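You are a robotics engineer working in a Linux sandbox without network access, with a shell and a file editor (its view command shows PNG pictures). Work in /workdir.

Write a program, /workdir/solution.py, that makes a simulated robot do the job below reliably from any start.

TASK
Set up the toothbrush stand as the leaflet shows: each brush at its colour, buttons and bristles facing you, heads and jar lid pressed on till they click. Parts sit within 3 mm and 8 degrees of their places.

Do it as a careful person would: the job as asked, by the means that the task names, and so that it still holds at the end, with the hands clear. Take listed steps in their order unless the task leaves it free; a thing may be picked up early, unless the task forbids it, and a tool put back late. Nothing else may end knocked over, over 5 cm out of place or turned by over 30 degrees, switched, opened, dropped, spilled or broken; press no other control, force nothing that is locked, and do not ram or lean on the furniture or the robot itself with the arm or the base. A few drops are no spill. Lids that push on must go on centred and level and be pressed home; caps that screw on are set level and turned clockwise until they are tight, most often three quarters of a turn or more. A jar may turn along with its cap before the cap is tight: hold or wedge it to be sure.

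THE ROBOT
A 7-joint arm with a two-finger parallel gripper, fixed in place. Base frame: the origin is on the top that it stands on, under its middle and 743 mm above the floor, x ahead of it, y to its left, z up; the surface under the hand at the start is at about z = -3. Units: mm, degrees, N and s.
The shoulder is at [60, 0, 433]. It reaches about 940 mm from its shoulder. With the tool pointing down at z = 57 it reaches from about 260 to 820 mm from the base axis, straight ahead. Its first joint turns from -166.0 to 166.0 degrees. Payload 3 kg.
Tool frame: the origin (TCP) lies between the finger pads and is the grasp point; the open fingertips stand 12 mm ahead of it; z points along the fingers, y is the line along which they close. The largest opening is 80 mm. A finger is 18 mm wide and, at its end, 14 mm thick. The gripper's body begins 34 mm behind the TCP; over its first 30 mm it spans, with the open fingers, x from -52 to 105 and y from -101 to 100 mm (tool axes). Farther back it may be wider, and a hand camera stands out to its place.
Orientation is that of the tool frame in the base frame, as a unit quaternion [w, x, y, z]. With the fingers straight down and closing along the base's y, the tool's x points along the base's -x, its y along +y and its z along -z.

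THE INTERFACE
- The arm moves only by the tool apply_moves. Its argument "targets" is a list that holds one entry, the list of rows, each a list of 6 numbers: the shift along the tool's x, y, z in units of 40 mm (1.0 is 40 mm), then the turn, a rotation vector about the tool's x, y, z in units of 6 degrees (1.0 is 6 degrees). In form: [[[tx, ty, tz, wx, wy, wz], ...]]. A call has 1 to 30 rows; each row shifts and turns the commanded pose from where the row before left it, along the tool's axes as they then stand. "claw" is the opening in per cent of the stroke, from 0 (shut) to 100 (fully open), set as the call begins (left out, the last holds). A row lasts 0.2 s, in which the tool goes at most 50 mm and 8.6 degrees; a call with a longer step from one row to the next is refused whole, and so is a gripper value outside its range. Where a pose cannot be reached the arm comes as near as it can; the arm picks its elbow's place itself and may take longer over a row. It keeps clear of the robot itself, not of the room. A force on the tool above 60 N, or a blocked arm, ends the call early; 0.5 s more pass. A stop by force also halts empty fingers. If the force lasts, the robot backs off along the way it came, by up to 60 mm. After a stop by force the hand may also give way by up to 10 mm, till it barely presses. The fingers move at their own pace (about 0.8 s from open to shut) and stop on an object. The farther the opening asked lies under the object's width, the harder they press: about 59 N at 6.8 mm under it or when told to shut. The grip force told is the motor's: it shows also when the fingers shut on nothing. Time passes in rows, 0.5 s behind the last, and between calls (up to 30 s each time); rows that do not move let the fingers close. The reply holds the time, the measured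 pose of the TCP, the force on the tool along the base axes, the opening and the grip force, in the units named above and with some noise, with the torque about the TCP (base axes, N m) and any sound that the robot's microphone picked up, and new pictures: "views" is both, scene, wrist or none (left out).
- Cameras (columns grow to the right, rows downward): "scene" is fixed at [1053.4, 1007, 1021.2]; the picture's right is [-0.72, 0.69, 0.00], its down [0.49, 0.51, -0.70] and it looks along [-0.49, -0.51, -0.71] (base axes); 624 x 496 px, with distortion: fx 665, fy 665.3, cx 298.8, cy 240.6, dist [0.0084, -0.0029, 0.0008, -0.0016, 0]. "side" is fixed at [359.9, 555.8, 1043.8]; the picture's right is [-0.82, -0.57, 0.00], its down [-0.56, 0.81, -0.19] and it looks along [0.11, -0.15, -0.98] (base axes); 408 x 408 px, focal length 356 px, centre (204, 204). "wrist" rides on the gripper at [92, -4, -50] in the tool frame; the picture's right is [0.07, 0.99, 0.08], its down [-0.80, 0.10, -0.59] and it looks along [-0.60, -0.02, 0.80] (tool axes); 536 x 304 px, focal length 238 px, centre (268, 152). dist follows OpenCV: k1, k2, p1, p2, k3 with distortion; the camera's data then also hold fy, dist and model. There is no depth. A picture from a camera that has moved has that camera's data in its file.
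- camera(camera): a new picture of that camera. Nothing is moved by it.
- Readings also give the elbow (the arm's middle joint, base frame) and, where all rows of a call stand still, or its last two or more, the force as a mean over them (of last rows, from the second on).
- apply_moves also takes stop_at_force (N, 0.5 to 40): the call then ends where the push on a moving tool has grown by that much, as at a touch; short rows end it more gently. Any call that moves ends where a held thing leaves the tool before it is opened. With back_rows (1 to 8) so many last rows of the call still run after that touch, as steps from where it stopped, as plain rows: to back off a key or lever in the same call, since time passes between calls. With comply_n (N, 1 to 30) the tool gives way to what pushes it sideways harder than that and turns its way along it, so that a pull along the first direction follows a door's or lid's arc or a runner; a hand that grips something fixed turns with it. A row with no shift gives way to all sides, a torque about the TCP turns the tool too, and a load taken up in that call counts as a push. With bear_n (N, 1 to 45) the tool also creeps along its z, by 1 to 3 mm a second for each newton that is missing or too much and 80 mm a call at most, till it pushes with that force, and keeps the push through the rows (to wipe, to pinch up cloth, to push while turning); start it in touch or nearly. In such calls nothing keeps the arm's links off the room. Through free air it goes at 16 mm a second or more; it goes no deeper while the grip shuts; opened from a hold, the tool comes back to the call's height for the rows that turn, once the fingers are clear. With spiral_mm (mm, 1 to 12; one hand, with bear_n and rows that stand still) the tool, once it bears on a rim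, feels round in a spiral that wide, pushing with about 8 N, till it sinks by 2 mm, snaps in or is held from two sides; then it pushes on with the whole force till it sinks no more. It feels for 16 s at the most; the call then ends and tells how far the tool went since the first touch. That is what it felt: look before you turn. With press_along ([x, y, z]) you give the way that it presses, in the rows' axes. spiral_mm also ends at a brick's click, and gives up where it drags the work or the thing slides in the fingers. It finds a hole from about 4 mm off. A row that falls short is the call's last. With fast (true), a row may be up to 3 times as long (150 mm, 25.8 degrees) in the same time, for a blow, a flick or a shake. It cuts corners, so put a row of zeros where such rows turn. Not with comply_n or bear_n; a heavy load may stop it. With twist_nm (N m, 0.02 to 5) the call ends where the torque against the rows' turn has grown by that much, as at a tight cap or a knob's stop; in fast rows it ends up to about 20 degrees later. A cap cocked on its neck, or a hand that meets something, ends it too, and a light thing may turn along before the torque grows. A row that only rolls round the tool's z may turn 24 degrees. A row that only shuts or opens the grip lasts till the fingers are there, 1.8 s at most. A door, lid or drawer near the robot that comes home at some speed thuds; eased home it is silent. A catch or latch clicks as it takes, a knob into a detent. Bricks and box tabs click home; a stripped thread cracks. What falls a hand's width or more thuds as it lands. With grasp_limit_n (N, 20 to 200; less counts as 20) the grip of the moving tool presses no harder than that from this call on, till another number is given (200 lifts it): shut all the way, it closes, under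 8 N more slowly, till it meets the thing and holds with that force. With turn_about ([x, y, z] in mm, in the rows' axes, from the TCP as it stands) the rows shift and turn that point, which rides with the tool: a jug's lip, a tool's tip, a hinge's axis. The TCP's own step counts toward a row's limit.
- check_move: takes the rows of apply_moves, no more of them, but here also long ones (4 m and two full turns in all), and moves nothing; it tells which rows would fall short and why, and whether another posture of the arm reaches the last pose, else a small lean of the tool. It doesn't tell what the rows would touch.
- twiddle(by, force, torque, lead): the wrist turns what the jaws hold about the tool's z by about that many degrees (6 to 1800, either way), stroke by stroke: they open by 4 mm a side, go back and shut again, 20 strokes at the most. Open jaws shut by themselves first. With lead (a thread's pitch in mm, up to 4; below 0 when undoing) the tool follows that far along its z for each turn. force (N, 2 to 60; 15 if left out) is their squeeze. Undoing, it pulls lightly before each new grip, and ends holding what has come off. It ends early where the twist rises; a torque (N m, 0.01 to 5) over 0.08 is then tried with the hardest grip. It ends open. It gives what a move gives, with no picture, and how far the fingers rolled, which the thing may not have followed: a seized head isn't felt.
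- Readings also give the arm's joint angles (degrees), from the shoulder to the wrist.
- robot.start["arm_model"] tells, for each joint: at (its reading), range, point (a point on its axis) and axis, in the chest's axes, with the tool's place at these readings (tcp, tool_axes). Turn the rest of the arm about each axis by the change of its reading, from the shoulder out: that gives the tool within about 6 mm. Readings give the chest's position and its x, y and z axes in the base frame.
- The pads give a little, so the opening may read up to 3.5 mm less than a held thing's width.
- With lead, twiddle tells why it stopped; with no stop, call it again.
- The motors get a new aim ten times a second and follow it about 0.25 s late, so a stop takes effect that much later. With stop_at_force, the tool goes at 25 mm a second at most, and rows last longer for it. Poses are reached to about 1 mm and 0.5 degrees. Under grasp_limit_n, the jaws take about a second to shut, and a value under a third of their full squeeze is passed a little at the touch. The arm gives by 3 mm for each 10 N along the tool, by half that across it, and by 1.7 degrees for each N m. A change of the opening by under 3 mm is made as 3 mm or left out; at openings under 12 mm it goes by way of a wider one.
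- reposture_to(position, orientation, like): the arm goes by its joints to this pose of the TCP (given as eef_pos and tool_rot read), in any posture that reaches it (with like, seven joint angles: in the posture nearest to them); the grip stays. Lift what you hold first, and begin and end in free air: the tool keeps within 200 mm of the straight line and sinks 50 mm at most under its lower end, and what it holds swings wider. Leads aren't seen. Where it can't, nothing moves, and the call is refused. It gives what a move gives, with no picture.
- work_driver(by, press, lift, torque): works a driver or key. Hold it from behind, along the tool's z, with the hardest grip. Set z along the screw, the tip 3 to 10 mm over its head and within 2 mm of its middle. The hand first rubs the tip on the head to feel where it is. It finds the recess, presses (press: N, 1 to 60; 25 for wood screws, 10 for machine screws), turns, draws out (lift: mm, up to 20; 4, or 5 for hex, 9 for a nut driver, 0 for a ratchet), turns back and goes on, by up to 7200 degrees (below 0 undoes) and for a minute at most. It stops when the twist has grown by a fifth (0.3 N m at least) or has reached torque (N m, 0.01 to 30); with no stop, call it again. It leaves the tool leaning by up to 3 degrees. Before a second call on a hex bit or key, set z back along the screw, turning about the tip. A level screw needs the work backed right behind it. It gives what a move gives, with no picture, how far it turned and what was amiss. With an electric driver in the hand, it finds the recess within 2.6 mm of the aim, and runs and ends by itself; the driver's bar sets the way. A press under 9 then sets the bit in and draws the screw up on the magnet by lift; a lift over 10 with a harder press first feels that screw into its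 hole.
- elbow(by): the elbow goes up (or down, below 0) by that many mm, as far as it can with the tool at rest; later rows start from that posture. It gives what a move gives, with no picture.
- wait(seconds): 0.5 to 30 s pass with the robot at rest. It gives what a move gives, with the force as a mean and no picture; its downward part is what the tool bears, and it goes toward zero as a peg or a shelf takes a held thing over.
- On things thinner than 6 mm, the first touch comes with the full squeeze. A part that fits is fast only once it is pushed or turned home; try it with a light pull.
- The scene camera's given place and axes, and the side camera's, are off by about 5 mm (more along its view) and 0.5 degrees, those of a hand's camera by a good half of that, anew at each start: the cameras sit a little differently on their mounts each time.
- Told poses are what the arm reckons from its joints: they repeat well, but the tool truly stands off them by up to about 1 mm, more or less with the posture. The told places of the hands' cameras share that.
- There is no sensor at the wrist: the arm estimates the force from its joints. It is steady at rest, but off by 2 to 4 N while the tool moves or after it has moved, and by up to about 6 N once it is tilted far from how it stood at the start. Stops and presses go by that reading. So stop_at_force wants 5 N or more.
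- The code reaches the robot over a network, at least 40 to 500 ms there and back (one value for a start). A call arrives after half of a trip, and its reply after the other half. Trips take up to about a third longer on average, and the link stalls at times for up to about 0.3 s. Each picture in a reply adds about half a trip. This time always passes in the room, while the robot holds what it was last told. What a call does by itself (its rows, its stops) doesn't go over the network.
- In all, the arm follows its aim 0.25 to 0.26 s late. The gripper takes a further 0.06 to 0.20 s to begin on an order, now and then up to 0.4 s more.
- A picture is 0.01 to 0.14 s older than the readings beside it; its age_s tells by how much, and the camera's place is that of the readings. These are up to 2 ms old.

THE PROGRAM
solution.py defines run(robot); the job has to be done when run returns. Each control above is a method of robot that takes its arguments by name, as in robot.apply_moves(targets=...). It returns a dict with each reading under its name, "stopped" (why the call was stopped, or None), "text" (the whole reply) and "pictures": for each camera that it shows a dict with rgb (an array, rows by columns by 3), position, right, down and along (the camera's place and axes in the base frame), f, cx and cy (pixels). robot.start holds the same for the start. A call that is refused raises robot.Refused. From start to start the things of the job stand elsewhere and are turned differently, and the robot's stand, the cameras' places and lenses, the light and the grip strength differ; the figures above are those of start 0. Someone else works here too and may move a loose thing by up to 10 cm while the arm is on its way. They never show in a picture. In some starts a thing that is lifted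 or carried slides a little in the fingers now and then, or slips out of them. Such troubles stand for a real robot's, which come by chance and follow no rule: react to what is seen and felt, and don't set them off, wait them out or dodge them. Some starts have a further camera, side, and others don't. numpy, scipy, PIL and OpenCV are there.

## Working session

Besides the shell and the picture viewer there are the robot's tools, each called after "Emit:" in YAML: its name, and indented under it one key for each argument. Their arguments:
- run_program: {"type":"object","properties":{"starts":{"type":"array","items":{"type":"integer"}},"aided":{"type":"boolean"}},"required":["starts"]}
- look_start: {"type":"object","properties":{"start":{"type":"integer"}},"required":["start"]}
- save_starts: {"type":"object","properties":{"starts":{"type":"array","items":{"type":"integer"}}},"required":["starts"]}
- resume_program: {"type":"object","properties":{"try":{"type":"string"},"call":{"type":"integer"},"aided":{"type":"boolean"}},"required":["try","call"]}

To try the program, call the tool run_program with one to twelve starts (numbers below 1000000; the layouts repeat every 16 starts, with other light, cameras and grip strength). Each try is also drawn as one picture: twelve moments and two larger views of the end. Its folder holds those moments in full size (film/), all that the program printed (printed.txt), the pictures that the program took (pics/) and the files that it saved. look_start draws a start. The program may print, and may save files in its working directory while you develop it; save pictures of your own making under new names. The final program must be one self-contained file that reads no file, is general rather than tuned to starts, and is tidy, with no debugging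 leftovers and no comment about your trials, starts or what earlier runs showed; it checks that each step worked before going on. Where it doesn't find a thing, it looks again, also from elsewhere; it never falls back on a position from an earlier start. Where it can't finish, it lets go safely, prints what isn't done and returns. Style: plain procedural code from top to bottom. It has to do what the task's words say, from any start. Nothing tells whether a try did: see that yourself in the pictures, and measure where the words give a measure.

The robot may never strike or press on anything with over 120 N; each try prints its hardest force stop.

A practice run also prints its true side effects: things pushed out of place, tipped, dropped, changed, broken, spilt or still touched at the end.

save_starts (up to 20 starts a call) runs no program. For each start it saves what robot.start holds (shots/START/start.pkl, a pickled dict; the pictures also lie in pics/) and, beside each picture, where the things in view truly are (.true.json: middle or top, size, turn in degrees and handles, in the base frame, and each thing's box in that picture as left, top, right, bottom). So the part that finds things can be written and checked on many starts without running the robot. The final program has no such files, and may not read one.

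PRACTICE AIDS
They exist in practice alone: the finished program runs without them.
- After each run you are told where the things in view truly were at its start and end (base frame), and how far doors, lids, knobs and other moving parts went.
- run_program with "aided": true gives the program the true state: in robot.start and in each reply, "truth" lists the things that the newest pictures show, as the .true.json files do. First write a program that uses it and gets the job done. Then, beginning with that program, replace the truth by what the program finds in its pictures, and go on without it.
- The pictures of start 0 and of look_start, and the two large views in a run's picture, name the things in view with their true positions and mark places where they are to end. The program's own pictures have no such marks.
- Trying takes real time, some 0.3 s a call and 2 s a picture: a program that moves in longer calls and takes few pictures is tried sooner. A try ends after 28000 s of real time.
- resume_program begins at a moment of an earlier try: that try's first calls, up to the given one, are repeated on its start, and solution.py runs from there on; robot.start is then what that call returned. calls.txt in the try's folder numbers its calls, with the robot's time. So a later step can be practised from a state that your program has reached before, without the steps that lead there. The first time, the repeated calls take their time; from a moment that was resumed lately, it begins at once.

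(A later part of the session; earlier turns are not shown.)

```bash
cd /workdir && wc -l src/* && cat mk.sh sh.sh lg.sh && ls runs | tail -20 && cat src/10_shapes* src/20_arm*
```

```text
   278 src/10_shapes.py
   254 src/20_arm.py
   254 src/30_vision.py
   268 src/35_find.py
   297 src/40_survey.py
   283 src/45_plan.py
   269 src/50_handling.py
    78 src/60_main.py
  1981 total
#!/bin/sh
cd /workdir; cat src/[1-9]*.py $1 $2 > solution.py; python -m py_compile solution.py && wc -l solution.py
#!/bin/sh
# sh.sh run fromcall tocall [grep] [width]
awk -v a=$2 -v b=$3 '$1>=a&&$1<=b' /workdir/runs/$1/log.txt | sed 's/ apply / /; s/stop_at_force/saf/; s/grasp_limit_n/gl/; s/views=wrist/pic/; s/press_along=([^)]*)//; s/: the force on the tool.*//; s/  */ /g; s/ P\[[^]]*\] TRUE/ TRUE/; s/claw=100.00//' | grep -E "${4:-.}" | cut -c1-${5:-160}
#!/bin/sh
# usage: lg.sh run 'from-regex' 'to-regex' [width]
awk "/$2/{f=1} f{print} f&&/$3/{exit}" /workdir/runs/$1/log.txt | sed 's/ apply / /; s/stop_at_force/saf/; s/grasp_limit_n/gl/; s/views=wrist/pic/; s/: the force on the tool.*//; s/  */ /g' | cut -c1-${4:-150}
019_start50
019_start52
019_start53
019_start55
019_start56
019_start58
019_start59
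019_start60
019_start61
019_start62
019_start63
020_start35
021_start61
021_start63
021_start64
021_start65
021_start66
021_start69
021_start71
021_start74
"""Sets up the family toothbrush stand in the leaflet's order.

The hand camera surveys the table and is calibrated from those pictures. Every part is found
by its colour, measured by fitting its outline, gripped in a way that clears its neighbours,
measured again in the fingers, set down by feel and checked in a last picture.
Units are mm, degrees and N. A pose is a 4 x 4 matrix.
"""
from contextlib import suppress
from itertools import combinations, product

import cv2
import numpy as np
from scipy.ndimage import maximum_filter
from scipy.optimize import least_squares, linear_sum_assignment
from scipy.spatial import KDTree
from scipy.spatial.transform import Rotation

STRAIGHTEST_ELBOW = 36.0    # the arm is not stretched beyond this angle of its middle joint
ARM_RADIUS = 85.0           # round the forearm and the wrist
STILL_THERE = 0.32          # the trust from which a part counts as not moved,
FOUND, SURE = 0.45, 0.68    # as found anew, and from which the search for it ends
TABLE_REACH = 560.0         # parts are looked for this far round the stand
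MAP_REACH, MAP_CELL = 1200.0, 4.0    # of the maps, which look down on the room round the robot
LEAST_PLAY = 8.0            # the fingers open at least this much wider than a part
TRAVEL_ROOM = 25.0          # kept free round the hand and its load on the way
CLEAR_HEIGHT = 240.0        # with the tool this far above the table, the fingers are clear of all parts
STANDING_TILT = 20.0        # a part that leans more than this counts as fallen
ANY_SIDE, FOUR_SIDES = tuple(range(0, 360, 10)), (0, 90, 180, 270)
MOST_TRIES, MOST_TROUBLES = 12, 18    # so many tries at one part, or setbacks in all, before giving up


class Trouble(Exception):
    """A step did not work."""


# ---------------------------------------------------------------- poses

def frame(position=(0, 0, 0), yaw=0.0, pitch=0.0, roll=0.0):
    pose = np.eye(4)
    pose[:3, :3] = Rotation.from_euler("ZYX", [yaw, pitch, roll], degrees=True).as_matrix()
    pose[:3, 3] = position
    return pose


def tool_frame(position, side, lean=0.0):
    """Fingers down, the camera towards the bearing `side`; a positive lean raises the camera."""
    return frame(position, side, -lean, 180)


def carry(pose, points):
    return np.asarray(points, float) @ pose[:3, :3].T + pose[:3, 3]


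def carry_all(poses, points):
    return points @ poses[:, :3, :3].transpose(0, 2, 1) + poses[:, None, :3, 3]


def inverse(pose):
    return np.linalg.inv(pose)


def shifted(pose, by):
    moved = pose.copy()
    moved[:3, 3] += by
    return moved


def raised(pose, by):
    return shifted(pose, (0, 0, by))


def turn_of(pose):
    return Rotation.from_matrix(pose[:3, :3]).as_rotvec(degrees=True)


def small_move(step):
    """The pose of a shift and a rotation vector."""
    pose = np.eye(4)
    pose[:3, :3] = Rotation.from_rotvec(step[3:6], degrees=True).as_matrix()
    pose[:3, 3] = step[:3]
    return pose


def unit(vectors):
    return vectors / (np.linalg.norm(vectors, axis=-1, keepdims=True) + 1e-12)


def wrap(angle):
    return (angle + 180) % 360 - 180


def bearing(vector):
    return np.degrees(np.arctan2(vector[..., 1], vector[..., 0]))


def heading(angles):
    return np.column_stack([np.cos(np.radians(angles)), np.sin(np.radians(angles))])


def yaw_of(pose):
    return bearing(pose[:3, 0])


def tilt_of(pose):
    return np.degrees(np.arccos(np.clip(pose[2, 2], -1, 1)))


# ---------------------------------------------------------------- shapes

def solid(levels, x=0.0, y=0.0, hole=False, rims=(0, -1), paint="own"):
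    """A stack of rounded rectangles, each (z, corner radius[, half core x, half core y]).

    `rims` are the levels that show as edges. A hole is cut from the solids listed before it.
    """
    levels = np.array([list(level) + [0] * (4 - len(level)) for level in levels], float)
    return {"levels": levels, "at": np.array([x, y], float), "hole": hole, "rims": rims, "paint": paint}


def block(z0, z1, half_x, half_y, corner=0.2, **more):
    section = (corner, half_x - corner, half_y - corner)
    return solid([(z0, *section), (z1, *section)], **more)


def rod(z0, z1, radius, **more):
    return solid([(z0, radius), (z1, radius)], **more)


# The parts at their nominal size, each standing on its origin with its front towards -y.
BRUSH_COLOURS = ("red", "yellow", "green", "blue")
CLICKING = ("head", "lid")
PLATE_TOP, RING_TOP, PIN_TOP, PIN_X, PIN_Y, RING_Y = 16.3, 26.7, 38.0, 112.0, 35.7, -31.7
RINGS = {"cup": (-91.9, 26.0), "tube": (-24.0, 15.5), "timer": (30.8, 13.5), "jar": (91.8, 22.2)}
RAIL_TOP, HOLES_X, HOLE_Y, TAG_Y = 15.1, (-87.0, -29.0, 29.0, 87.0), 2.9, -17.9
HANDLE_TOP, SHAFT_TOP, JAR_TOP, LID_PLUG = 120.6, 137.4, 40.1, 5.4
BOARD_TOP = 9.8
SHAPES = {
    "stand": [block(0, PLATE_TOP, 134.6, 69.8, 15.7)]
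    + [ring for x, radius in RINGS.values() for ring in (
        rod(PLATE_TOP, RING_TOP, radius + 2.4, x=x, y=RING_Y),
        rod(PLATE_TOP, RING_TOP, radius, x=x, y=RING_Y, hole=True))]
    + [rod(PLATE_TOP, PIN_TOP, 3.8, x=x, y=PIN_Y, paint=None) for x in (-PIN_X, PIN_X)],
    "rail": [block(0, RAIL_TOP, 122.5, 24.1, 8.1)]
    + [rod(0, RAIL_TOP, 4.4, x=x, hole=True, rims=(-1,), paint=None) for x in (-PIN_X, PIN_X)]
    + [rod(0, RAIL_TOP, 13.75, x=x, y=HOLE_Y, hole=True, rims=(-1,), paint=None) for x in HOLES_X]
    + [block(RAIL_TOP - 1, RAIL_TOP + 0.2, 13.5, 4.3, x=x, y=TAG_Y, rims=(-1,), paint=None) for x in HOLES_X],
    "handle": [solid([(0, 13.0), (40, 12.9), (80, 12.9), (95, 12.7), (110, 11.5), (HANDLE_TOP, 8.7)]),
               rod(HANDLE_TOP, SHAFT_TOP, 2.1, rims=(-1,), paint=None)],
    "head": [solid([(0, 6.2), (12, 6.3), (25, 5.7), (40, 3.5), (52, 2.8)], rims=(0,)),
             block(51, 72.8, 5.0, 2.25, 1.5, rims=(-1,)),
             block(54, 71.2, 4.15, 4.2, 1.0, y=-6.45, paint="white")],
    "cup": [solid([(0, 24.4), (72.1, 27.85)]),
            solid([(4, 21.4), (72.1, 24.9)], hole=True, rims=(-1,), paint="inside")],
    "tube": [rod(0, 18.7, 14.5, paint=None),
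             solid([(18.7, 13.6, 0), (60, 8.9, 7.4), (101, 1.35, 19.3)], rims=(-1,)),
             block(101, 107.5, 21.3, 1.1, rims=(-1,), paint="white")],
    "timer": [rod(0, 10.2, 12.45), rod(10.2, 59.3, 11.85, rims=(), paint=None), rod(59.3, 68.8, 12.45)],
    "jar": [rod(0, JAR_TOP, 21.2), rod(4, JAR_TOP, 17.6, hole=True, rims=(-1,), paint=None)],
    "lid": [rod(0, LID_PLUG, 17.5, rims=(), paint=None),
            solid([(LID_PLUG, 21.15), (13.5, 21.15), (15.1, 19.8)], rims=(0, 1, 2))],
}
COLLAR = [rod(0, 11, 18), rod(0, 11, 14, hole=True)]    # on the board, round each handle
LEAFLET_WIDTH, LEAFLET_HEIGHT = 420.0, 270.0
FINGERTIP_EDGES = (((9, 44.3, 9.9), (0, 0, 1)), ((9, 48.9, 4.5), (0, 1, 0)))    # tool frame: point, outward
ROBOT_MOUNT = [block(0, 102, 192, 203, x=-40), rod(100, 900, 48, x=-150, y=150), rod(100, 480, 95, x=50)]


def resized(shape, factor):
    return [dict(s, levels=s["levels"] * factor, at=s["at"] * factor) for s in shape]


def finger_shapes(gap):
    """The fingers in the tool frame."""
    return [piece for side in (-1, 1) for piece in (
        block(-10, 12, 9, 7, y=side * (gap / 2 + 7)),
        block(-22, -10, 10, 9, y=side * (gap / 2 + 11)),
        block(-36, -22, 11, 12, y=side * (gap / 2 + 15)))]


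def hand_shape(camera):
    """The gripper's body, the box on its back, the wrist, and the camera on its strut."""
    x, y, z = camera
    return [solid([(-165, 20, 14, 82), (-100, 20, 12, 83), (-34, 8, 13, 93)]),
            block(-98, -42, 16, 22, x=-36), rod(-300, -125, 50),
            block(z - 32, z + 14, 22, 20, 4, x=x + 5, y=y / 2), block(-115, z - 8, 35, 9, x=55)]


def section_at(piece, z):
    levels = piece["levels"]
    return [np.interp(z, levels[:, 0], levels[:, k]) for k in (1, 2, 3)]


def distance_to(shape, points):
    """Signed distance of points, given in the shape's own frame."""
    z = points[..., 2]
    nearest = np.full(z.shape, 1e3)
    for piece in shape:
        radius, half_x, half_y = section_at(piece, z)
        a = np.abs(points[..., 0] - piece["at"][0]) - half_x
        b = np.abs(points[..., 1] - piece["at"][1]) - half_y
        beside = np.hypot(np.maximum(a, 0), np.maximum(b, 0)) + np.minimum(np.maximum(a, b), 0) - radius
        below = piece["levels"][0, 0] - z
        if piece["hole"]:
            nearest = np.maximum(nearest, -np.maximum(beside, below))
        else:
            beyond = np.maximum(below, z - piece["levels"][-1, 0])
            outside = np.hypot(np.maximum(beside, 0), np.maximum(beyond, 0))
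            nearest = np.minimum(nearest, outside + np.minimum(np.maximum(beside, beyond), 0))
    return nearest


def loop_of(piece, z, spacing):
    """Points round one section of a solid, and their outward directions."""
    radius, half_x, half_y = section_at(piece, z)
    count = 4 * int(np.ceil(radius * np.pi / 2 / spacing))
    outward = [heading((np.arange(count) + 0.5) * 360 / count)]
    core = [np.sign(outward[0]) * (half_x, half_y)]
    for normal in np.array([(0, 1), (0, -1), (1, 0), (-1, 0)]):
        count = int(round(2 * (half_x if normal[1] else half_y) / spacing))
        along = (2 * np.arange(count) + 1.0) / max(count, 1) - 1
        core.append((normal + np.outer(along, normal[::-1])) * (half_x, half_y))
        outward.append(np.tile(normal, (count, 1)))
    outward = np.vstack(outward)
    points = np.vstack(core) + radius * outward + piece["at"]
    return np.insert(points, 2, z, axis=1), np.insert(outward, 2, 0, axis=1)


def surface_of(shape, spacing):
    """Points all over a shape, with their normals and paints."""
    points, normals, paints = [], [], []
    for piece in shape:
        z0, z1 = piece["levels"][[0, -1], 0]
        for z in np.linspace(z0, z1, int((z1 - z0) / spacing) + 2):
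            loop, outward = loop_of(piece, z, spacing)
            points.append(loop)
            normals.append(-outward if piece["hole"] else outward)
        for z, up in () if piece["hole"] else ((z0, -1), (z1, 1)):
            radius, *core = section_at(piece, z)
            x, y = (np.linspace(-radius - half, radius + half, int(2 * (radius + half) / spacing) + 3)[1:-1]
                    for half in core)
            face = np.stack(np.meshgrid(x + piece["at"][0], y + piece["at"][1], z), -1).reshape(-1, 3)
            points.append(face[distance_to([piece], face) < 0.01])
            normals.append(np.tile((0, 0, up), (len(points[-1]), 1)))
        paints += [piece["paint"]] * (sum(map(len, points)) - len(paints))
    points, normals = np.vstack(points), np.vstack(normals)
    bare = (np.abs(distance_to(shape, points - 0.02 * normals)) < 0.1) \
        & (distance_to(shape, points + 0.1 * normals) > 0) & (distance_to(shape, points - 0.5 * normals) < 0.3)
    return points[bare], normals[bare], np.array(paints, object)[bare]


def outline_of(shape, eye, spacing):
    """Points on a shape's rims and on its contour as seen from `eye`, with the edges' directions."""
    points, directions = [], []
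    for piece in shape:
        for rim in piece["rims"]:
            loop, outward = loop_of(piece, piece["levels"][rim, 0], spacing)
            points.append(loop)
            directions.append(np.cross((0, 0, 1), outward))
        z0, z1 = piece["levels"][[0, -1], 0]
        z = np.arange(z0 + spacing / 2, z1 - spacing / 4, spacing)
        section = np.transpose(section_at(piece, z))
        grows = (np.transpose(section_at(piece, z + 0.1)) - section) / 0.1
        outward = heading(np.arange(0, 361, 10))
        facing = outward @ (eye[:2] - piece["at"]) \
            - (section + grows * (eye[2] - z)[:, None]) @ np.insert(np.abs(outward), 0, 1, axis=1).T
        level, k = np.nonzero(facing[:, :-1] * facing[:, 1:] < 0)
        outward = heading(10 * (k + facing[level, k] / (facing[level, k] - facing[level, k + 1])))
        place, slope = (sizes[level, :1] * outward + sizes[level, 1:] * np.sign(outward) for sizes in (section, grows))
        points.append(np.column_stack([piece["at"] + place, z[level]]))
        directions.append(np.insert(slope, 2, 1, axis=1))
    return np.vstack(points), np.vstack(directions)


def new_thing(name, shape, pose=None, kind=None, colour=None, spacing=3.5):
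    """Anything in the room. Its pose is None while it is not known."""
    cloud = surface_of(shape, spacing)[0]
    low, high = cloud.min(axis=0), cloud.max(axis=0)
    return {"name": name, "kind": kind, "colour": colour, "shape": shape, "pose": pose, "cloud": cloud,
            "low": low, "high": high, "middle": np.array([0, 0, high[2] / 2]) if kind else (low + high) / 2}


# ---------------------------------------------------------------- reach and clearance

def arm_chain(job, angles):
    """For rows of joint angles: the tool's poses, and each joint's point and axis."""
    model = job["robot"].start["arm_model"]
    turn = np.tile(np.eye(3), (len(angles), 1, 1))
    shift = np.tile(np.array(job["robot"].start["chest position"], float), (len(angles), 1))
    points, axes = [], []
    for joint, (point, axis) in enumerate(zip(np.array(model["point"]), unit(np.array(model["axis"])))):
        points.append(turn @ point + shift)
        axes.append(turn @ axis)
        change = np.outer(angles[:, joint] - model["at"][joint], axis)
        turn = turn @ Rotation.from_rotvec(change, degrees=True).as_matrix()
        shift = points[-1] - turn @ point
    tools = np.tile(np.eye(4), (len(angles), 1, 1))
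    tools[:, :3, :3] = turn @ job["first_tool"][:3, :3]
    tools[:, :3, 3] = turn @ np.array(model["tcp"]) + shift
    return tools, np.stack(points, 1), np.stack(axes, 1)


def swing_and_side(tool):
    """A tool's orientation as its swing away from straight down, and the camera's bearing before it."""
    axis = np.cross((0, 0, -1), tool[:3, 2])
    swing = unit(axis) * np.arctan2(np.linalg.norm(axis), -tool[2, 2])
    return swing, bearing(Rotation.from_rotvec(-swing).apply(tool[:3, 0]))


def postures(job, tools):
    """Elbow-up joint angles for tool poses, and the degrees left to the nearest joint's end (-99: out of reach)."""
    tools = np.array(tools)
    low, high = np.array(job["robot"].start["arm_model"]["range"]).T
    angles = np.tile([0.0, 20, 0, 120, 0, 40, 0], (len(tools), 1))
    angles[:, 0] = bearing(tools[:, :3, 3] - 210 * tools[:, :3, 2] - job["shoulder"])
    middle = (low[6] + high[6]) / 2
    angles[:, 6] = middle + wrap(angles[:, 0] + 180 - [swing_and_side(t)[1] for t in tools] - middle)
    for step in range(24):
        now, points, axes = arm_chain(job, angles)
        turn = Rotation.from_matrix(tools[:, :3, :3] @ now[:, :3, :3].transpose(0, 2, 1)).as_rotvec()
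        miss = np.hstack([(tools[:, :3, 3] - now[:, :3, 3]) / 300, turn])
        effect = np.concatenate([np.cross(axes, now[:, None, :3, 3] - points) / 300, axes], 2)
        relax = -np.radians(angles) * (0, 0, 0.5, 0, 0.25, 0, 0) * (step < 18)
        wanted = miss - np.einsum("nj,njk->nk", relax, effect)
        gram = effect.transpose(0, 2, 1) @ effect + 0.002 * np.eye(6)
        change = np.degrees(relax + (effect @ np.linalg.solve(gram, wanted[..., None]))[..., 0])
        angles += change / np.maximum(1, np.abs(change).max(axis=1, keepdims=True) / 20)
        angles[:, 3] = np.maximum(angles[:, 3], STRAIGHTEST_ELBOW - 5)
    # Where the middle joint is folded or the last is at its end, the arm helps out a little by swinging its elbow.
    low[3], high[3] = STRAIGHTEST_ELBOW, high[3] + 5
    spare = np.minimum(angles - low, high - angles)
    spare[:, 6] = 7 + spare[:, 6] / 2
    return angles, np.where(np.linalg.norm(miss, axis=1) < 0.004, spare.min(axis=1), -99)


def obstacles(job, without=()):
    """Points on everything that stands in the room."""
    skipped = [thing["name"] for thing in without] + [job["held"]["name"] if job["held"] else None]
    return np.vstack([carry(thing["pose"], thing["cloud"]) for name, thing in job["things"].items()
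                      if thing["pose"] is not None and name not in skipped])


def room_round(shape, pose, cloud, enough=TRAVEL_ROOM):
    """The distance between a shape and the nearest point of a cloud, told up to `enough`."""
    local = (cloud - pose[:3, 3]) @ pose[:3, :3]
    least = enough
    for piece in shape:
        if not piece["hole"]:
            levels = piece["levels"]
            near = local[(local[:, 2] < levels[-1, 0] + least) & (local[:, 2] > levels[0, 0] - least)]
            half = (levels[:, 1:2] + levels[:, 2:]).max(axis=0) + max(least, 0)
            near = near[(np.abs(near[:, 0] - piece["at"][0]) < half[0]) & (np.abs(near[:, 1] - piece["at"][1]) < half[1])]
            least = distance_to([piece], near).min(initial=least)
    return least


def cells(points):
    """The rows and columns of points in the maps."""
    index = np.clip((points[..., :2] + MAP_REACH) / MAP_CELL + 0.5, 0, 2 * MAP_REACH / MAP_CELL).astype(int)
    return index[..., 1], index[..., 0]


def disc(radius):
    return cv2.getStructuringElement(cv2.MORPH_ELLIPSE, (2 * round(radius / MAP_CELL) + 1,) * 2)


def above_floor(job, points):
    return points[..., 2] - job["floor"][cells(points)]


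def skyline_of(job, cloud, room):
    """A map of the highest point within some room round each place."""
    skyline = job["floor"].copy()
    np.maximum.at(skyline, cells(cloud), cloud[:, 2])
    return cv2.dilate(skyline, disc(room))


def arm_room(job, angles, cloud):
    """The free room round the forearm and the wrist, for rows of joint angles."""
    points = arm_chain(job, angles)[1]
    spine = points[:, None, 3] + np.linspace(0, 1, 7)[:, None] * (points[:, None, 4] - points[:, None, 3])
    distance = KDTree(cloud).query(spine, distance_upper_bound=150)[0]
    return np.minimum(distance, above_floor(job, spine)).min(axis=1) - ARM_RADIUS


# ---------------------------------------------------------------- moving

def note(job, reply):
    """Keeps the newest readings."""
    w, x, y, z = reply["tool_rot"]
    job["tool"] = frame(reply["eef_pos"])
    job["tool"][:3, :3] = Rotation.from_quat([x, y, z, w]).as_matrix()
    job["reply"] = reply
    job["gap"] = reply["finger_gap"]
    job["clicks"] += any(sound in reply["text"].partition("heard")[2] for sound in ("click", "snap"))
    if job["held"]:
        job["held"]["pose"] = job["tool"] @ job["grip"]
    return reply


def send(job, rows, **options):
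    reply = note(job, job["robot"].apply_moves(targets=[np.array(rows, float).tolist()], **options))
    if job["held"] and (job["gap"] < job["least_gap"] or reply["grip_force"] < 0.6):
        part, job["held"] = job["held"], None
        part["pose"] = None
        part["last_place"] = job["busy_at"] = np.r_[job["tool"][:2, 3], job["table"] + 20]
        raise Trouble(f"the {part['name']} slipped out of the fingers")
    return reply


def stand_still(job, rows=1, **options):
    return send(job, np.zeros((rows, 6)), **options)


def is_at(job, pose):
    miss = inverse(job["tool"]) @ pose
    return np.linalg.norm(miss[:3, 3]) < 4 and np.linalg.norm(turn_of(miss)) < 2.5


def follow(job, path, **options):
    """Moves the tool through poses, a row for each. Tells whether it went all the way."""
    steps = inverse(np.array([job["tool"], *path[:-1]])) @ path
    rows = [np.r_[step[:3, 3] / 40, turn_of(step) / 6] for step in steps]
    for first in range(0, len(rows), 30):
        if first and not is_at(job, path[first - 1]) or send(job, rows[first:first + 30], **options)["stopped"]:
            return False
    return True


def between(start, end, twist, places, shares):
    """Tool poses at some places, each turned by its share of the way from one pose to another."""
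    (swing0, side), (swing1, _) = swing_and_side(start), swing_and_side(end)
    level = Rotation.from_euler("ZX", [(side + share * twist, 180) for share in shares], degrees=True)
    poses = np.tile(np.eye(4), (len(shares), 1, 1))
    poses[:, :3, :3] = (Rotation.from_rotvec(swing0 + np.outer(shares, swing1 - swing0)) * level).as_matrix()
    poses[:, :3, 3] = places
    return poses


def rows_to_turn(start, end, twist):
    return (abs(twist) + np.degrees(np.linalg.norm(swing_and_side(end)[0] - swing_and_side(start)[0]))) / 8.3


def go_straight(job, goal, step=45.0, **options):
    """A straight move that begins and ends gently, in rows of at most `step`. Tells whether it went all the way."""
    start = job["tool"]
    shift, twist = (goal - start)[:3, 3], wrap(swing_and_side(goal)[1] - swing_and_side(start)[1])
    count = int(np.ceil(max(np.linalg.norm(shift) / step, rows_to_turn(start, goal, twist), 0.1)))
    shares = np.minimum((np.arange(count + 1) + 0.5) / count, 1)
    return follow(job, between(start, goal, twist, start[:3, 3] + np.outer(shares, shift), shares), **options)


def risk_of(job, path):
    """The length of a path, counted more where a load is high, or would fall on loose parts or out of reach."""
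    lengths = np.linalg.norm(np.diff(path[:, :3, 3], axis=0, prepend=job["tool"][None, :3, 3]), axis=1) + 3
    if not job["held"]:
        return lengths.sum()
    load = carry_all(path @ job["grip"], job["held"]["middle"][None])[:, 0]
    risk = 1 + (load[:, 2] - job["table"]) / 50 + 6 * np.maximum(1 - job["inland"][cells(load)] / 120, 0)
    x, y, _ = carry(inverse(job["things"]["stand"]["pose"]), load).T
    risk += (np.abs(x) < 180) * np.interp(y, (-90, -30, PIN_Y, PIN_Y + 20), (0, 3, 4, 7))
    for part in job["parts"]:
        if not part["placed"] and part is not job["held"] and part["pose"] is not None:
            risk += part["high"][2] / 40 * np.exp(-((load - part["pose"][:3, 3])[:, :2] ** 2).sum(axis=1) / 70 ** 2)
    return lengths @ risk


def low_path(job, goal, twist, body, skylines, bows, timing):
    """A path along a curve, just high enough for the `body` points, and slow near its ends."""
    start = job["tool"]
    t = (1 - np.cos(np.linspace(0, np.pi, 70))) / 2
    places = start[:3, 3] + np.column_stack([t, 3 * t * (1 - t) ** 2, 3 * t ** 2 * (1 - t)]) @ [(goal - start)[:3, 3], *bows]
    shares = np.interp(t, timing, (0, 1))
    points = carry_all(between(start, goal, twist, places, shares).astype(np.float32), body)
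    swept = np.r_[0, np.linalg.norm(np.diff(points[:, ::40, :2], axis=0), axis=2).max(axis=1).cumsum()]
    zone = np.digitize(np.minimum(swept, swept[-1] - swept), (30, 90))
    lift = (skylines[(zone[:, None], *cells(points))] - points[..., 2]).max(axis=1) + TRAVEL_ROOM
    places[:, 2] += (lift - np.maximum(np.abs(swept[:, None] - swept) - 20, 0)).max(axis=1, initial=0)
    places, shares = np.vstack([start[:3, 3], places, goal[:3, 3]]), np.r_[0, shares, 1]
    rows = np.linalg.norm(np.diff(places, axis=0), axis=1) / np.r_[20, np.take((12, 25, 40), zone[1:]), 20]
    rows = np.r_[0, np.maximum(rows, np.diff(shares) * rows_to_turn(start, goal, twist) + 1e-6).cumsum()]
    even = np.linspace(0, rows[-1], int(rows[-1]) + 2)[1:]
    places = np.column_stack([np.interp(even, rows, column) for column in places.T])
    return between(start, goal, twist, places, np.interp(even, rows, shares))


def route(job, goal, gap):
    """A low, clear path to a pose that turns the way that the wrist allows."""
    start, cloud, dice = job["tool"], obstacles(job), np.random.default_rng(0)
    outward = [bearing(t[:3, 3] - 210 * t[:3, 2] - job["shoulder"]) for t in (start, goal)]
    roughly = wrap(outward[1] - outward[0]) - (postures(job, [goal])[0][0, 6] - job["reply"]["joint angles"][6])
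    twist = roughly + wrap(swing_and_side(goal)[1] - swing_and_side(start)[1] - roughly)
    skylines = np.array([skyline_of(job, cloud, room) for room in (5, 12, TRAVEL_ROOM)])
    body = [job["hand"]["cloud"]] + [surface_of(finger_shapes(opening), 9)[0] for opening in {job["gap"], gap}]
    body = np.vstack(body + [carry(job["grip"], job["held"]["cloud"][::5])] if job["held"] else body, dtype=np.float32)
    for arch in (0, 60, 120, 200, 300):
        timings = ((0, 1), (0, 0.5), (0.5, 1), (0.25, 0.75)) * (14 if job["held"] else 2)
        bows = dice.normal((0, 0, arch), (100, 100, 0), (len(timings), 2, 3))
        bows[:4, :, :2] = 0
        paths = [low_path(job, goal, twist, body, skylines, *way) for way in zip(bows, timings)]
        for path in sorted(paths, key=lambda path: risk_of(job, path)):
            angles, spare = postures(job, [start, *path])
            room = arm_room(job, angles, cloud)
            if spare.min() > min(0, *spare[[0, -1]] - 2) and room.min() > min(-5, *room[[0, -1]] - 5):
                return path
    raise Trouble("there is no clear way for the arm")


def raise_elbow(job):
    """Brings a swung-out elbow back on top; where that leaves the arm twisted and there is room, untwists it."""
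    robot, reply = job["robot"], job["reply"]
    if abs(reply["joint angles"][2]) > 25:
        reply = note(job, robot.elbow(by=100))
    if abs(reply["joint angles"][2]) > 55 and not job["held"]:
        (wanted,), (spare,) = postures(job, [job["tool"]])
        way, cloud = np.linspace(reply["joint angles"], wanted, 25), obstacles(job)
        tools, hand = arm_chain(job, way)[0], finger_shapes(job["gap"]) + job["hand"]["shape"]
        if spare > 7 and tools[:, 2, 3].min() > job["table"] + 130 and arm_room(job, way, cloud).min() > 10 \
                and all(room_round(hand, tool, cloud) >= TRAVEL_ROOM for tool in tools):
            with suppress(robot.Refused):
                note(job, robot.reposture_to(position=reply["eef_pos"], orientation=reply["tool_rot"], like=wanted.tolist()))


def travel(job, goal, gap=None):
    """Goes to a pose round all that is known, setting the fingers' opening on the way. Tells whether it got there."""
    options = {} if gap is None else {"claw": gap / 0.8}
    raise_elbow(job)
    for _ in range(3):
        follow(job, route(job, goal, gap or job["gap"]), **options)
        if "force" in (job["reply"]["stopped"] or ""):
            raise Trouble("the arm met something on its way")
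        if is_at(job, goal):
            return True
    return False
```

```bash
cd /workdir && cat src/50_handling*
```

```text
# ---------------------------------------------------------------- picking up

def read_tags(job, rail, view):
    """Notes which way round the rail is and which hole has which colour's tag. Tells whether they could be read."""
    patch = np.array(list(product(range(-9, 10, 3), (TAG_Y - 1.5, TAG_Y + 1.5), [RAIL_TOP])))
    for pose in ways_round(rail, rail["pose"], False):
        pixels = np.array([project(view, carry(pose, (patch + (x, 0, 0)) * job["size"])) for x in HOLES_X])
        match = np.array([pick_out(paint_map(job, view, colour), pixels).mean(axis=1) for colour in BRUSH_COLOURS])
        colours, holes = linear_sum_assignment(match, maximize=True)
        if np.sort(match[colours, holes])[1] > 0.4:
            rail["pose"], job["holes"] = pose, {colour: HOLES_X[hole] for colour, hole in zip(BRUSH_COLOURS, holes)}
            return True
    return False


def confirm(job, part, views):
    """Measures a part again where it is believed to be."""
    trust, pose = measure_again(job, part, views)
    if trust < job["least_trust"]:
        raise Trouble(f"the {part['name']} is not where it was")
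    part["pose"] = pose


def size_up(job, part):
    """Looks at a part and its neighbours till its place and its way round are known.

    Gives the last picture, and whether the way round was seen in it.
    """
    views, kind = [], part["kind"] if standing(part) else None
    for turn in (0, 26, -26, 0, 70, -70):
        middle = middle_of(part)
        side = yaw_of(part["pose"]) - 90 if kind in ("handle", "rail") else swing_and_side(job["tool"])[1]
        views.append(look_at(job, middle, side + turn, 38 if kind == "handle" else 13, 230))
        for other in job["parts"]:
            if other is part or not other["placed"] and np.linalg.norm(middle_of(other) - middle) < 170:
                if in_plain_sight(job, other, views[-1]):
                    confirm(job, other if other is part else dict(other), views[-1:])
        if kind == "handle":
            if fit_button(job, part, views[-1]):
                return views[-1], True
            guess_button(job, part, views)
            if fit_button(job, part, views[-1]):
                return views[-1], True
        elif kind != "rail" or read_tags(job, part, views[-1]):
            return views[-1], True
    if kind == "rail":
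        raise Trouble("the rail's colour tags could not be read")
    return views[-1], False


def opening_for(job, part, hold):
    """An opening that shares the free room evenly between the fingers' inner and outer sides."""
    least = width_in(part, hold) + LEAST_PLAY
    room = room_round(finger_shapes(least), part["pose"] @ hold, obstacles(job, [part]))
    return min(80.0, least + np.clip(room - LEAST_PLAY / 2, 0, 12 if standing(part) else 4))


def drawn_back(part, tool, height):
    """A tool pose drawn up between the fingers' planes, till it is so far above a part."""
    way = np.array([0, 0, 1]) - tool[2, 1] * tool[:3, 1]
    return shifted(tool, way / way[2] * (carry(part["pose"], part["cloud"])[:, 2].max() + height - tool[2, 3]))


def arrive(job, goal, gap=None):
    if not travel(job, goal, gap):
        raise Trouble("the arm fell short of its goal")


def shut_on(job, part, width):
    """Closes the fingers on a part; on the soft tube, step by step till they just hold it."""
    limit = GRIPS[part["kind"]][2]
    if part["kind"] == "tube":
        for opening in np.arange(job["gap"] - 3.2, max(width - 12, 2), -3.2):
            if stand_still(job, 3, claw=opening / 0.8, grasp_limit_n=limit)["grip_force"] > (2.2 if standing(part) else 5.5):
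                break
    else:
        stand_still(job, 4, claw=0, grasp_limit_n=limit)
    return job["reply"]["grip_force"] > 2 and max(width - 11, 2) < job["gap"] < width + 4


def pick_up(job, part, hold, view):
    """Grips a part and lifts it clear. At a fallen part, the fingers feel for what it lies on."""
    part["tried"].append(part["pose"] @ hold)
    arrive(job, drawn_back(part, part["pose"] @ hold, 30), opening_for(job, part, hold))
    close_view, before = snap(job), part["pose"]
    confirm(job, part, [close_view])
    confirm(job, part, [view, close_view])
    if part["kind"] == "tube" and standing(part):    # its turn showed best from above
        part["pose"] = part["pose"] @ frame(yaw=yaw_of(before) - yaw_of(part["pose"]))
    tool, (deeper, step) = part["pose"] @ hold, (0, 4) if standing(part) else (2, 2)
    go_straight(job, drawn_back(part, tool, 17))
    if not go_straight(job, raised(tool, -deeper), step, stop_at_force=7):
        if job["tool"][2, 3] > tool[2, 3] + 3 - deeper:
            part["tried"].append(tool)
            raise Trouble(f"the fingers met something at the {part['name']}")
        go_straight(job, raised(job["tool"], 0.6))
    if not shut_on(job, part, width_in(part, hold)):
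        raise Trouble(f"the fingers missed the {part['name']}")
    part["taken_from"] = part["pose"]
    job.update(held=part, grip=inverse(centred(part, inverse(part["pose"]) @ job["tool"])), least_gap=0.6 * job["gap"])
    go_straight(job, raised(job["tool"], 30), 8)
    part["tried"] = []


def sweep(job, part, touch, goal):
    """Pushes or draws a part towards a pose with the fingertips."""
    tool = part["pose"] @ touch
    part["tried"].append(tool)
    arrive(job, raised(tool, 45), LEAST_PLAY / 2)
    if not go_straight(job, raised(tool, 5), 4, stop_at_force=6):
        raise Trouble(f"the fingers met something at the {part['name']}")
    go_straight(job, raised(tool, -3), 1.5, stop_at_force=6)
    go_straight(job, shifted(job["tool"], (goal - part["pose"])[:3, 3]), 4, stop_at_force=12)
    go_straight(job, raised(job["tool"], 45), 12)


# ---------------------------------------------------------------- putting in place

# The offsets at which a part is tried while it does not go in. The second lands on the rim, and so finds its height.
FEELING_STEPS = [(0, 0), (4, 0), (0, 0)] + [carry(frame(yaw=angle), (radius, 0, 0))[:2]
                                            for radius, step in ((1.3, 60), (2.6, 45)) for angle in range(0, 360, step)]


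def set_grip(job, pose):
    job["held"]["pose"], job["grip"] = pose, inverse(job["tool"]) @ pose


def measure_grip(job, view):
    """Measures how far the part has slid down in the fingers, and how it sits in them."""
    part = job["held"]
    axes = tool_frame(job["tool"][:3, 3], bearing(job["tool"][:3, 1]) + 90)
    upset = tilt_of(part["taken_from"]) > 3
    slack = np.array([1, 0.5, 1, 0.5, 3 if upset or part["kind"] == "rail" else 0.5, 2 * (part["kind"] in ("rail", "head"))])
    level, sliding = slack * (1, 1, 0.05, 1, 1, 1), slack * (0.05, 1, 1, 1, 0.2, 1)
    fits = [(max(fit_outline(job, part, part["pose"], [view], level, axes)[1] + 0.07, 0.62), part["pose"])]
    for start in (raised(part["pose"], -slide) for slide in range(2, 32, 2)):
        if width_in(part, inverse(start) @ job["tool"]) > job["gap"] - 1:
            fits.append(fit_outline(job, part, start, [view], sliding, axes, (3, 2, 1, 1))[1::-1])
    slid = most_trusted(fits)[1]
    start = slid if part["pose"][2, 3] - slid[2, 3] > 1.5 else part["pose"]
    pose, support = best_fit(job, part, start, [view], level, axes)
    nearer = (pose - start)[:3, 3] @ axes[:3, 0]
    if part["kind"] not in ("rail", "head") and not upset and abs(nearer) < 4:    # one picture tells distance poorly
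        pose = shifted(pose, -0.7 * nearer * axes[:3, 0])
    if support > 0.55:
        set_grip(job, pose)


def measure_base(job, base, view):
    """Measures the thing that a part goes on."""
    turn = 0.5 * (base["kind"] in ("stand", "rail"))
    pose, support = best_fit(job, base, base["pose"], [view], (2, 2, 0.15, 0, 0, turn))
    if support < job["least_trust"] + 0.05:
        raise Trouble(f"the {base['name']} is not where it was")
    if base["kind"] == "stand":
        move_stand(job, pose)
    base["pose"] = pose


def settle(job, goal):
    """Goes gently to a pose and makes up what the joints' friction leaves. Tells whether nothing was touched."""
    for _ in range(3):
        if not go_straight(job, goal, 3, stop_at_force=6):
            return False
        if np.hypot(*(goal - job["tool"])[:2, 3]) < 0.4 and np.linalg.norm(turn_of(inverse(goal) @ job["tool"])) < 0.3:
            break
    return True


def lower(job, goal, rim):
    """Lowers the held part towards a pose till it touches, past a rim of that height. Gives the height that is left."""
    part = job["held"]
    tool = goal @ inverse(job["grip"])
    go_straight(job, raised(tool, max(job["tool"][2, 3] - tool[2, 3], rim + 4)), 5)
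    if settle(job, raised(tool, rim + 3)):
        go_straight(job, raised(tool, -1 if part["kind"] == "tube" else -14), 1.5, stop_at_force=6)
    return job["tool"][2, 3] - tool[2, 3]


def press(job, force):
    """Presses straight down, allowing for the arm giving twice as much along the tool as across it."""
    stand_still(job, 6, bear_n=force, press_along=unit(-job["tool"][2, :3] * (1, 1, 2)).tolist())


def press_till_click(job, clicks):
    """Presses harder and harder till there are more than so many clicks, then eases off. Tells whether anything gave."""
    height = job["tool"][2, 3]
    for force in (14, 22, 30, 38, 45):
        if job["clicks"] == clicks:
            press(job, force)
    if job["clicks"] == clicks:
        go_straight(job, raised(job["tool"], -3), 0.5)
    press(job, 3)
    return job["clicks"] > clicks or job["tool"][2, 3] < height - 2


def let_go(job):
    """Opens the fingers and draws them up over the part."""
    part, job["held"] = job["held"], None
    stand_still(job, 3, claw=max(opening_for(job, part, inverse(job["grip"])), min(job["gap"] + 8, 80)) / 0.8)
    go_straight(job, drawn_back(part, job["tool"], 30), 12)


def push_on_top(job, part, clicks):
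    """Presses a part home with the shut fingertips."""
    side, lean = swing_and_side(job["tool"])[1], np.degrees(np.arcsin(job["tool"][2, 0]))
    tip = tool_frame(carry(part["pose"], (0, 0, part["high"][2])), side, lean) @ frame((np.clip(lean, -9, 9), 0, -12))
    go_straight(job, raised(tip, 20), 5)
    stand_still(job, 4, claw=0)
    go_straight(job, tip, 2, stop_at_force=6)
    press_till_click(job, clicks)
    go_straight(job, raised(tip, 20), 5)
    stand_still(job, 3, claw=60)


def put_down(job, goal):
    """Carries the held part to a pose on the table or a board and sets it down by feel."""
    arrive(job, raised(goal, 36) @ inverse(job["grip"]))
    measure_grip(job, snap(job))
    lower(job, goal, 11)
    let_go(job)


def put_in(job, part, turn):
    """Carries the held part to its seat, lowers it in by feel, presses it home where it has to click, and lets go."""
    depth, clicks = GRIPS[part["kind"]][3] * job["size"], job["clicks"]
    must_click = part["kind"] in CLICKING
    arrive(job, raised(seat_of(job, part) @ frame(yaw=turn), depth + TRAVEL_ROOM) @ inverse(job["grip"]))
    for number, aside in enumerate(FEELING_STEPS):
        if number in (0, 2):
            view = snap(job)
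            measure_grip(job, view)
            measure_base(job, job["things"][part["base"]], view)
        height = lower(job, shifted(seat_of(job, part) @ frame(yaw=turn), (*aside, 0)), depth)
        inside = height < depth - (2.5 if part["kind"] != "lid" else 1.2) and number != 1
        if inside and (not must_click or press_till_click(job, clicks) or height < 6):
            break
        if inside or height > depth + 1.5:    # it stands on the rim, so the grip's height was misjudged
            set_grip(job, raised(part["pose"], depth - height))
        go_straight(job, raised(job["tool"], 4 + depth * (number < 2)), 5)
    else:
        raise Trouble(f"the {part['name']} did not go in")
    if height > 2 and not must_click and part["kind"] != "tube":
        press(job, 12)
        press(job, 3)
    part["pose"] = seat_of(job, part) @ frame(yaw=turn)
    let_go(job)
    if must_click and job["clicks"] == clicks:
        push_on_top(job, part, clicks)
        if job["clicks"] == clicks:
            raise Trouble(f"the {part['name']} did not click")


def check_fit(job, part):
    """Makes sure by a picture that a part sits in its seat and faces the right way."""
    turns_freely = part["kind"] in ("handle", "tube")
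    if not turns_freely:
        confirm(job, part, [snap(job)])
    elif not size_up(job, part)[1]:
        part["pose"] = frame(part["pose"][:3, 3], yaw_of(seat_of(job, part)))
    miss = inverse(seat_of(job, part)) @ part["pose"]
    turned = min(abs(wrap(yaw_of(miss) - turn)) for turn in free_turns(part))
    if turns_freely and turned > (4 if part["tries"] < 3 else 7):
        part["placed"] = False
        raise Trouble(f"the {part['name']} is turned by {turned:.0f} degrees")
    if not at_seat(job, part, part["pose"]):
        raise Trouble(f"the {part['name']} is off its seat")
```

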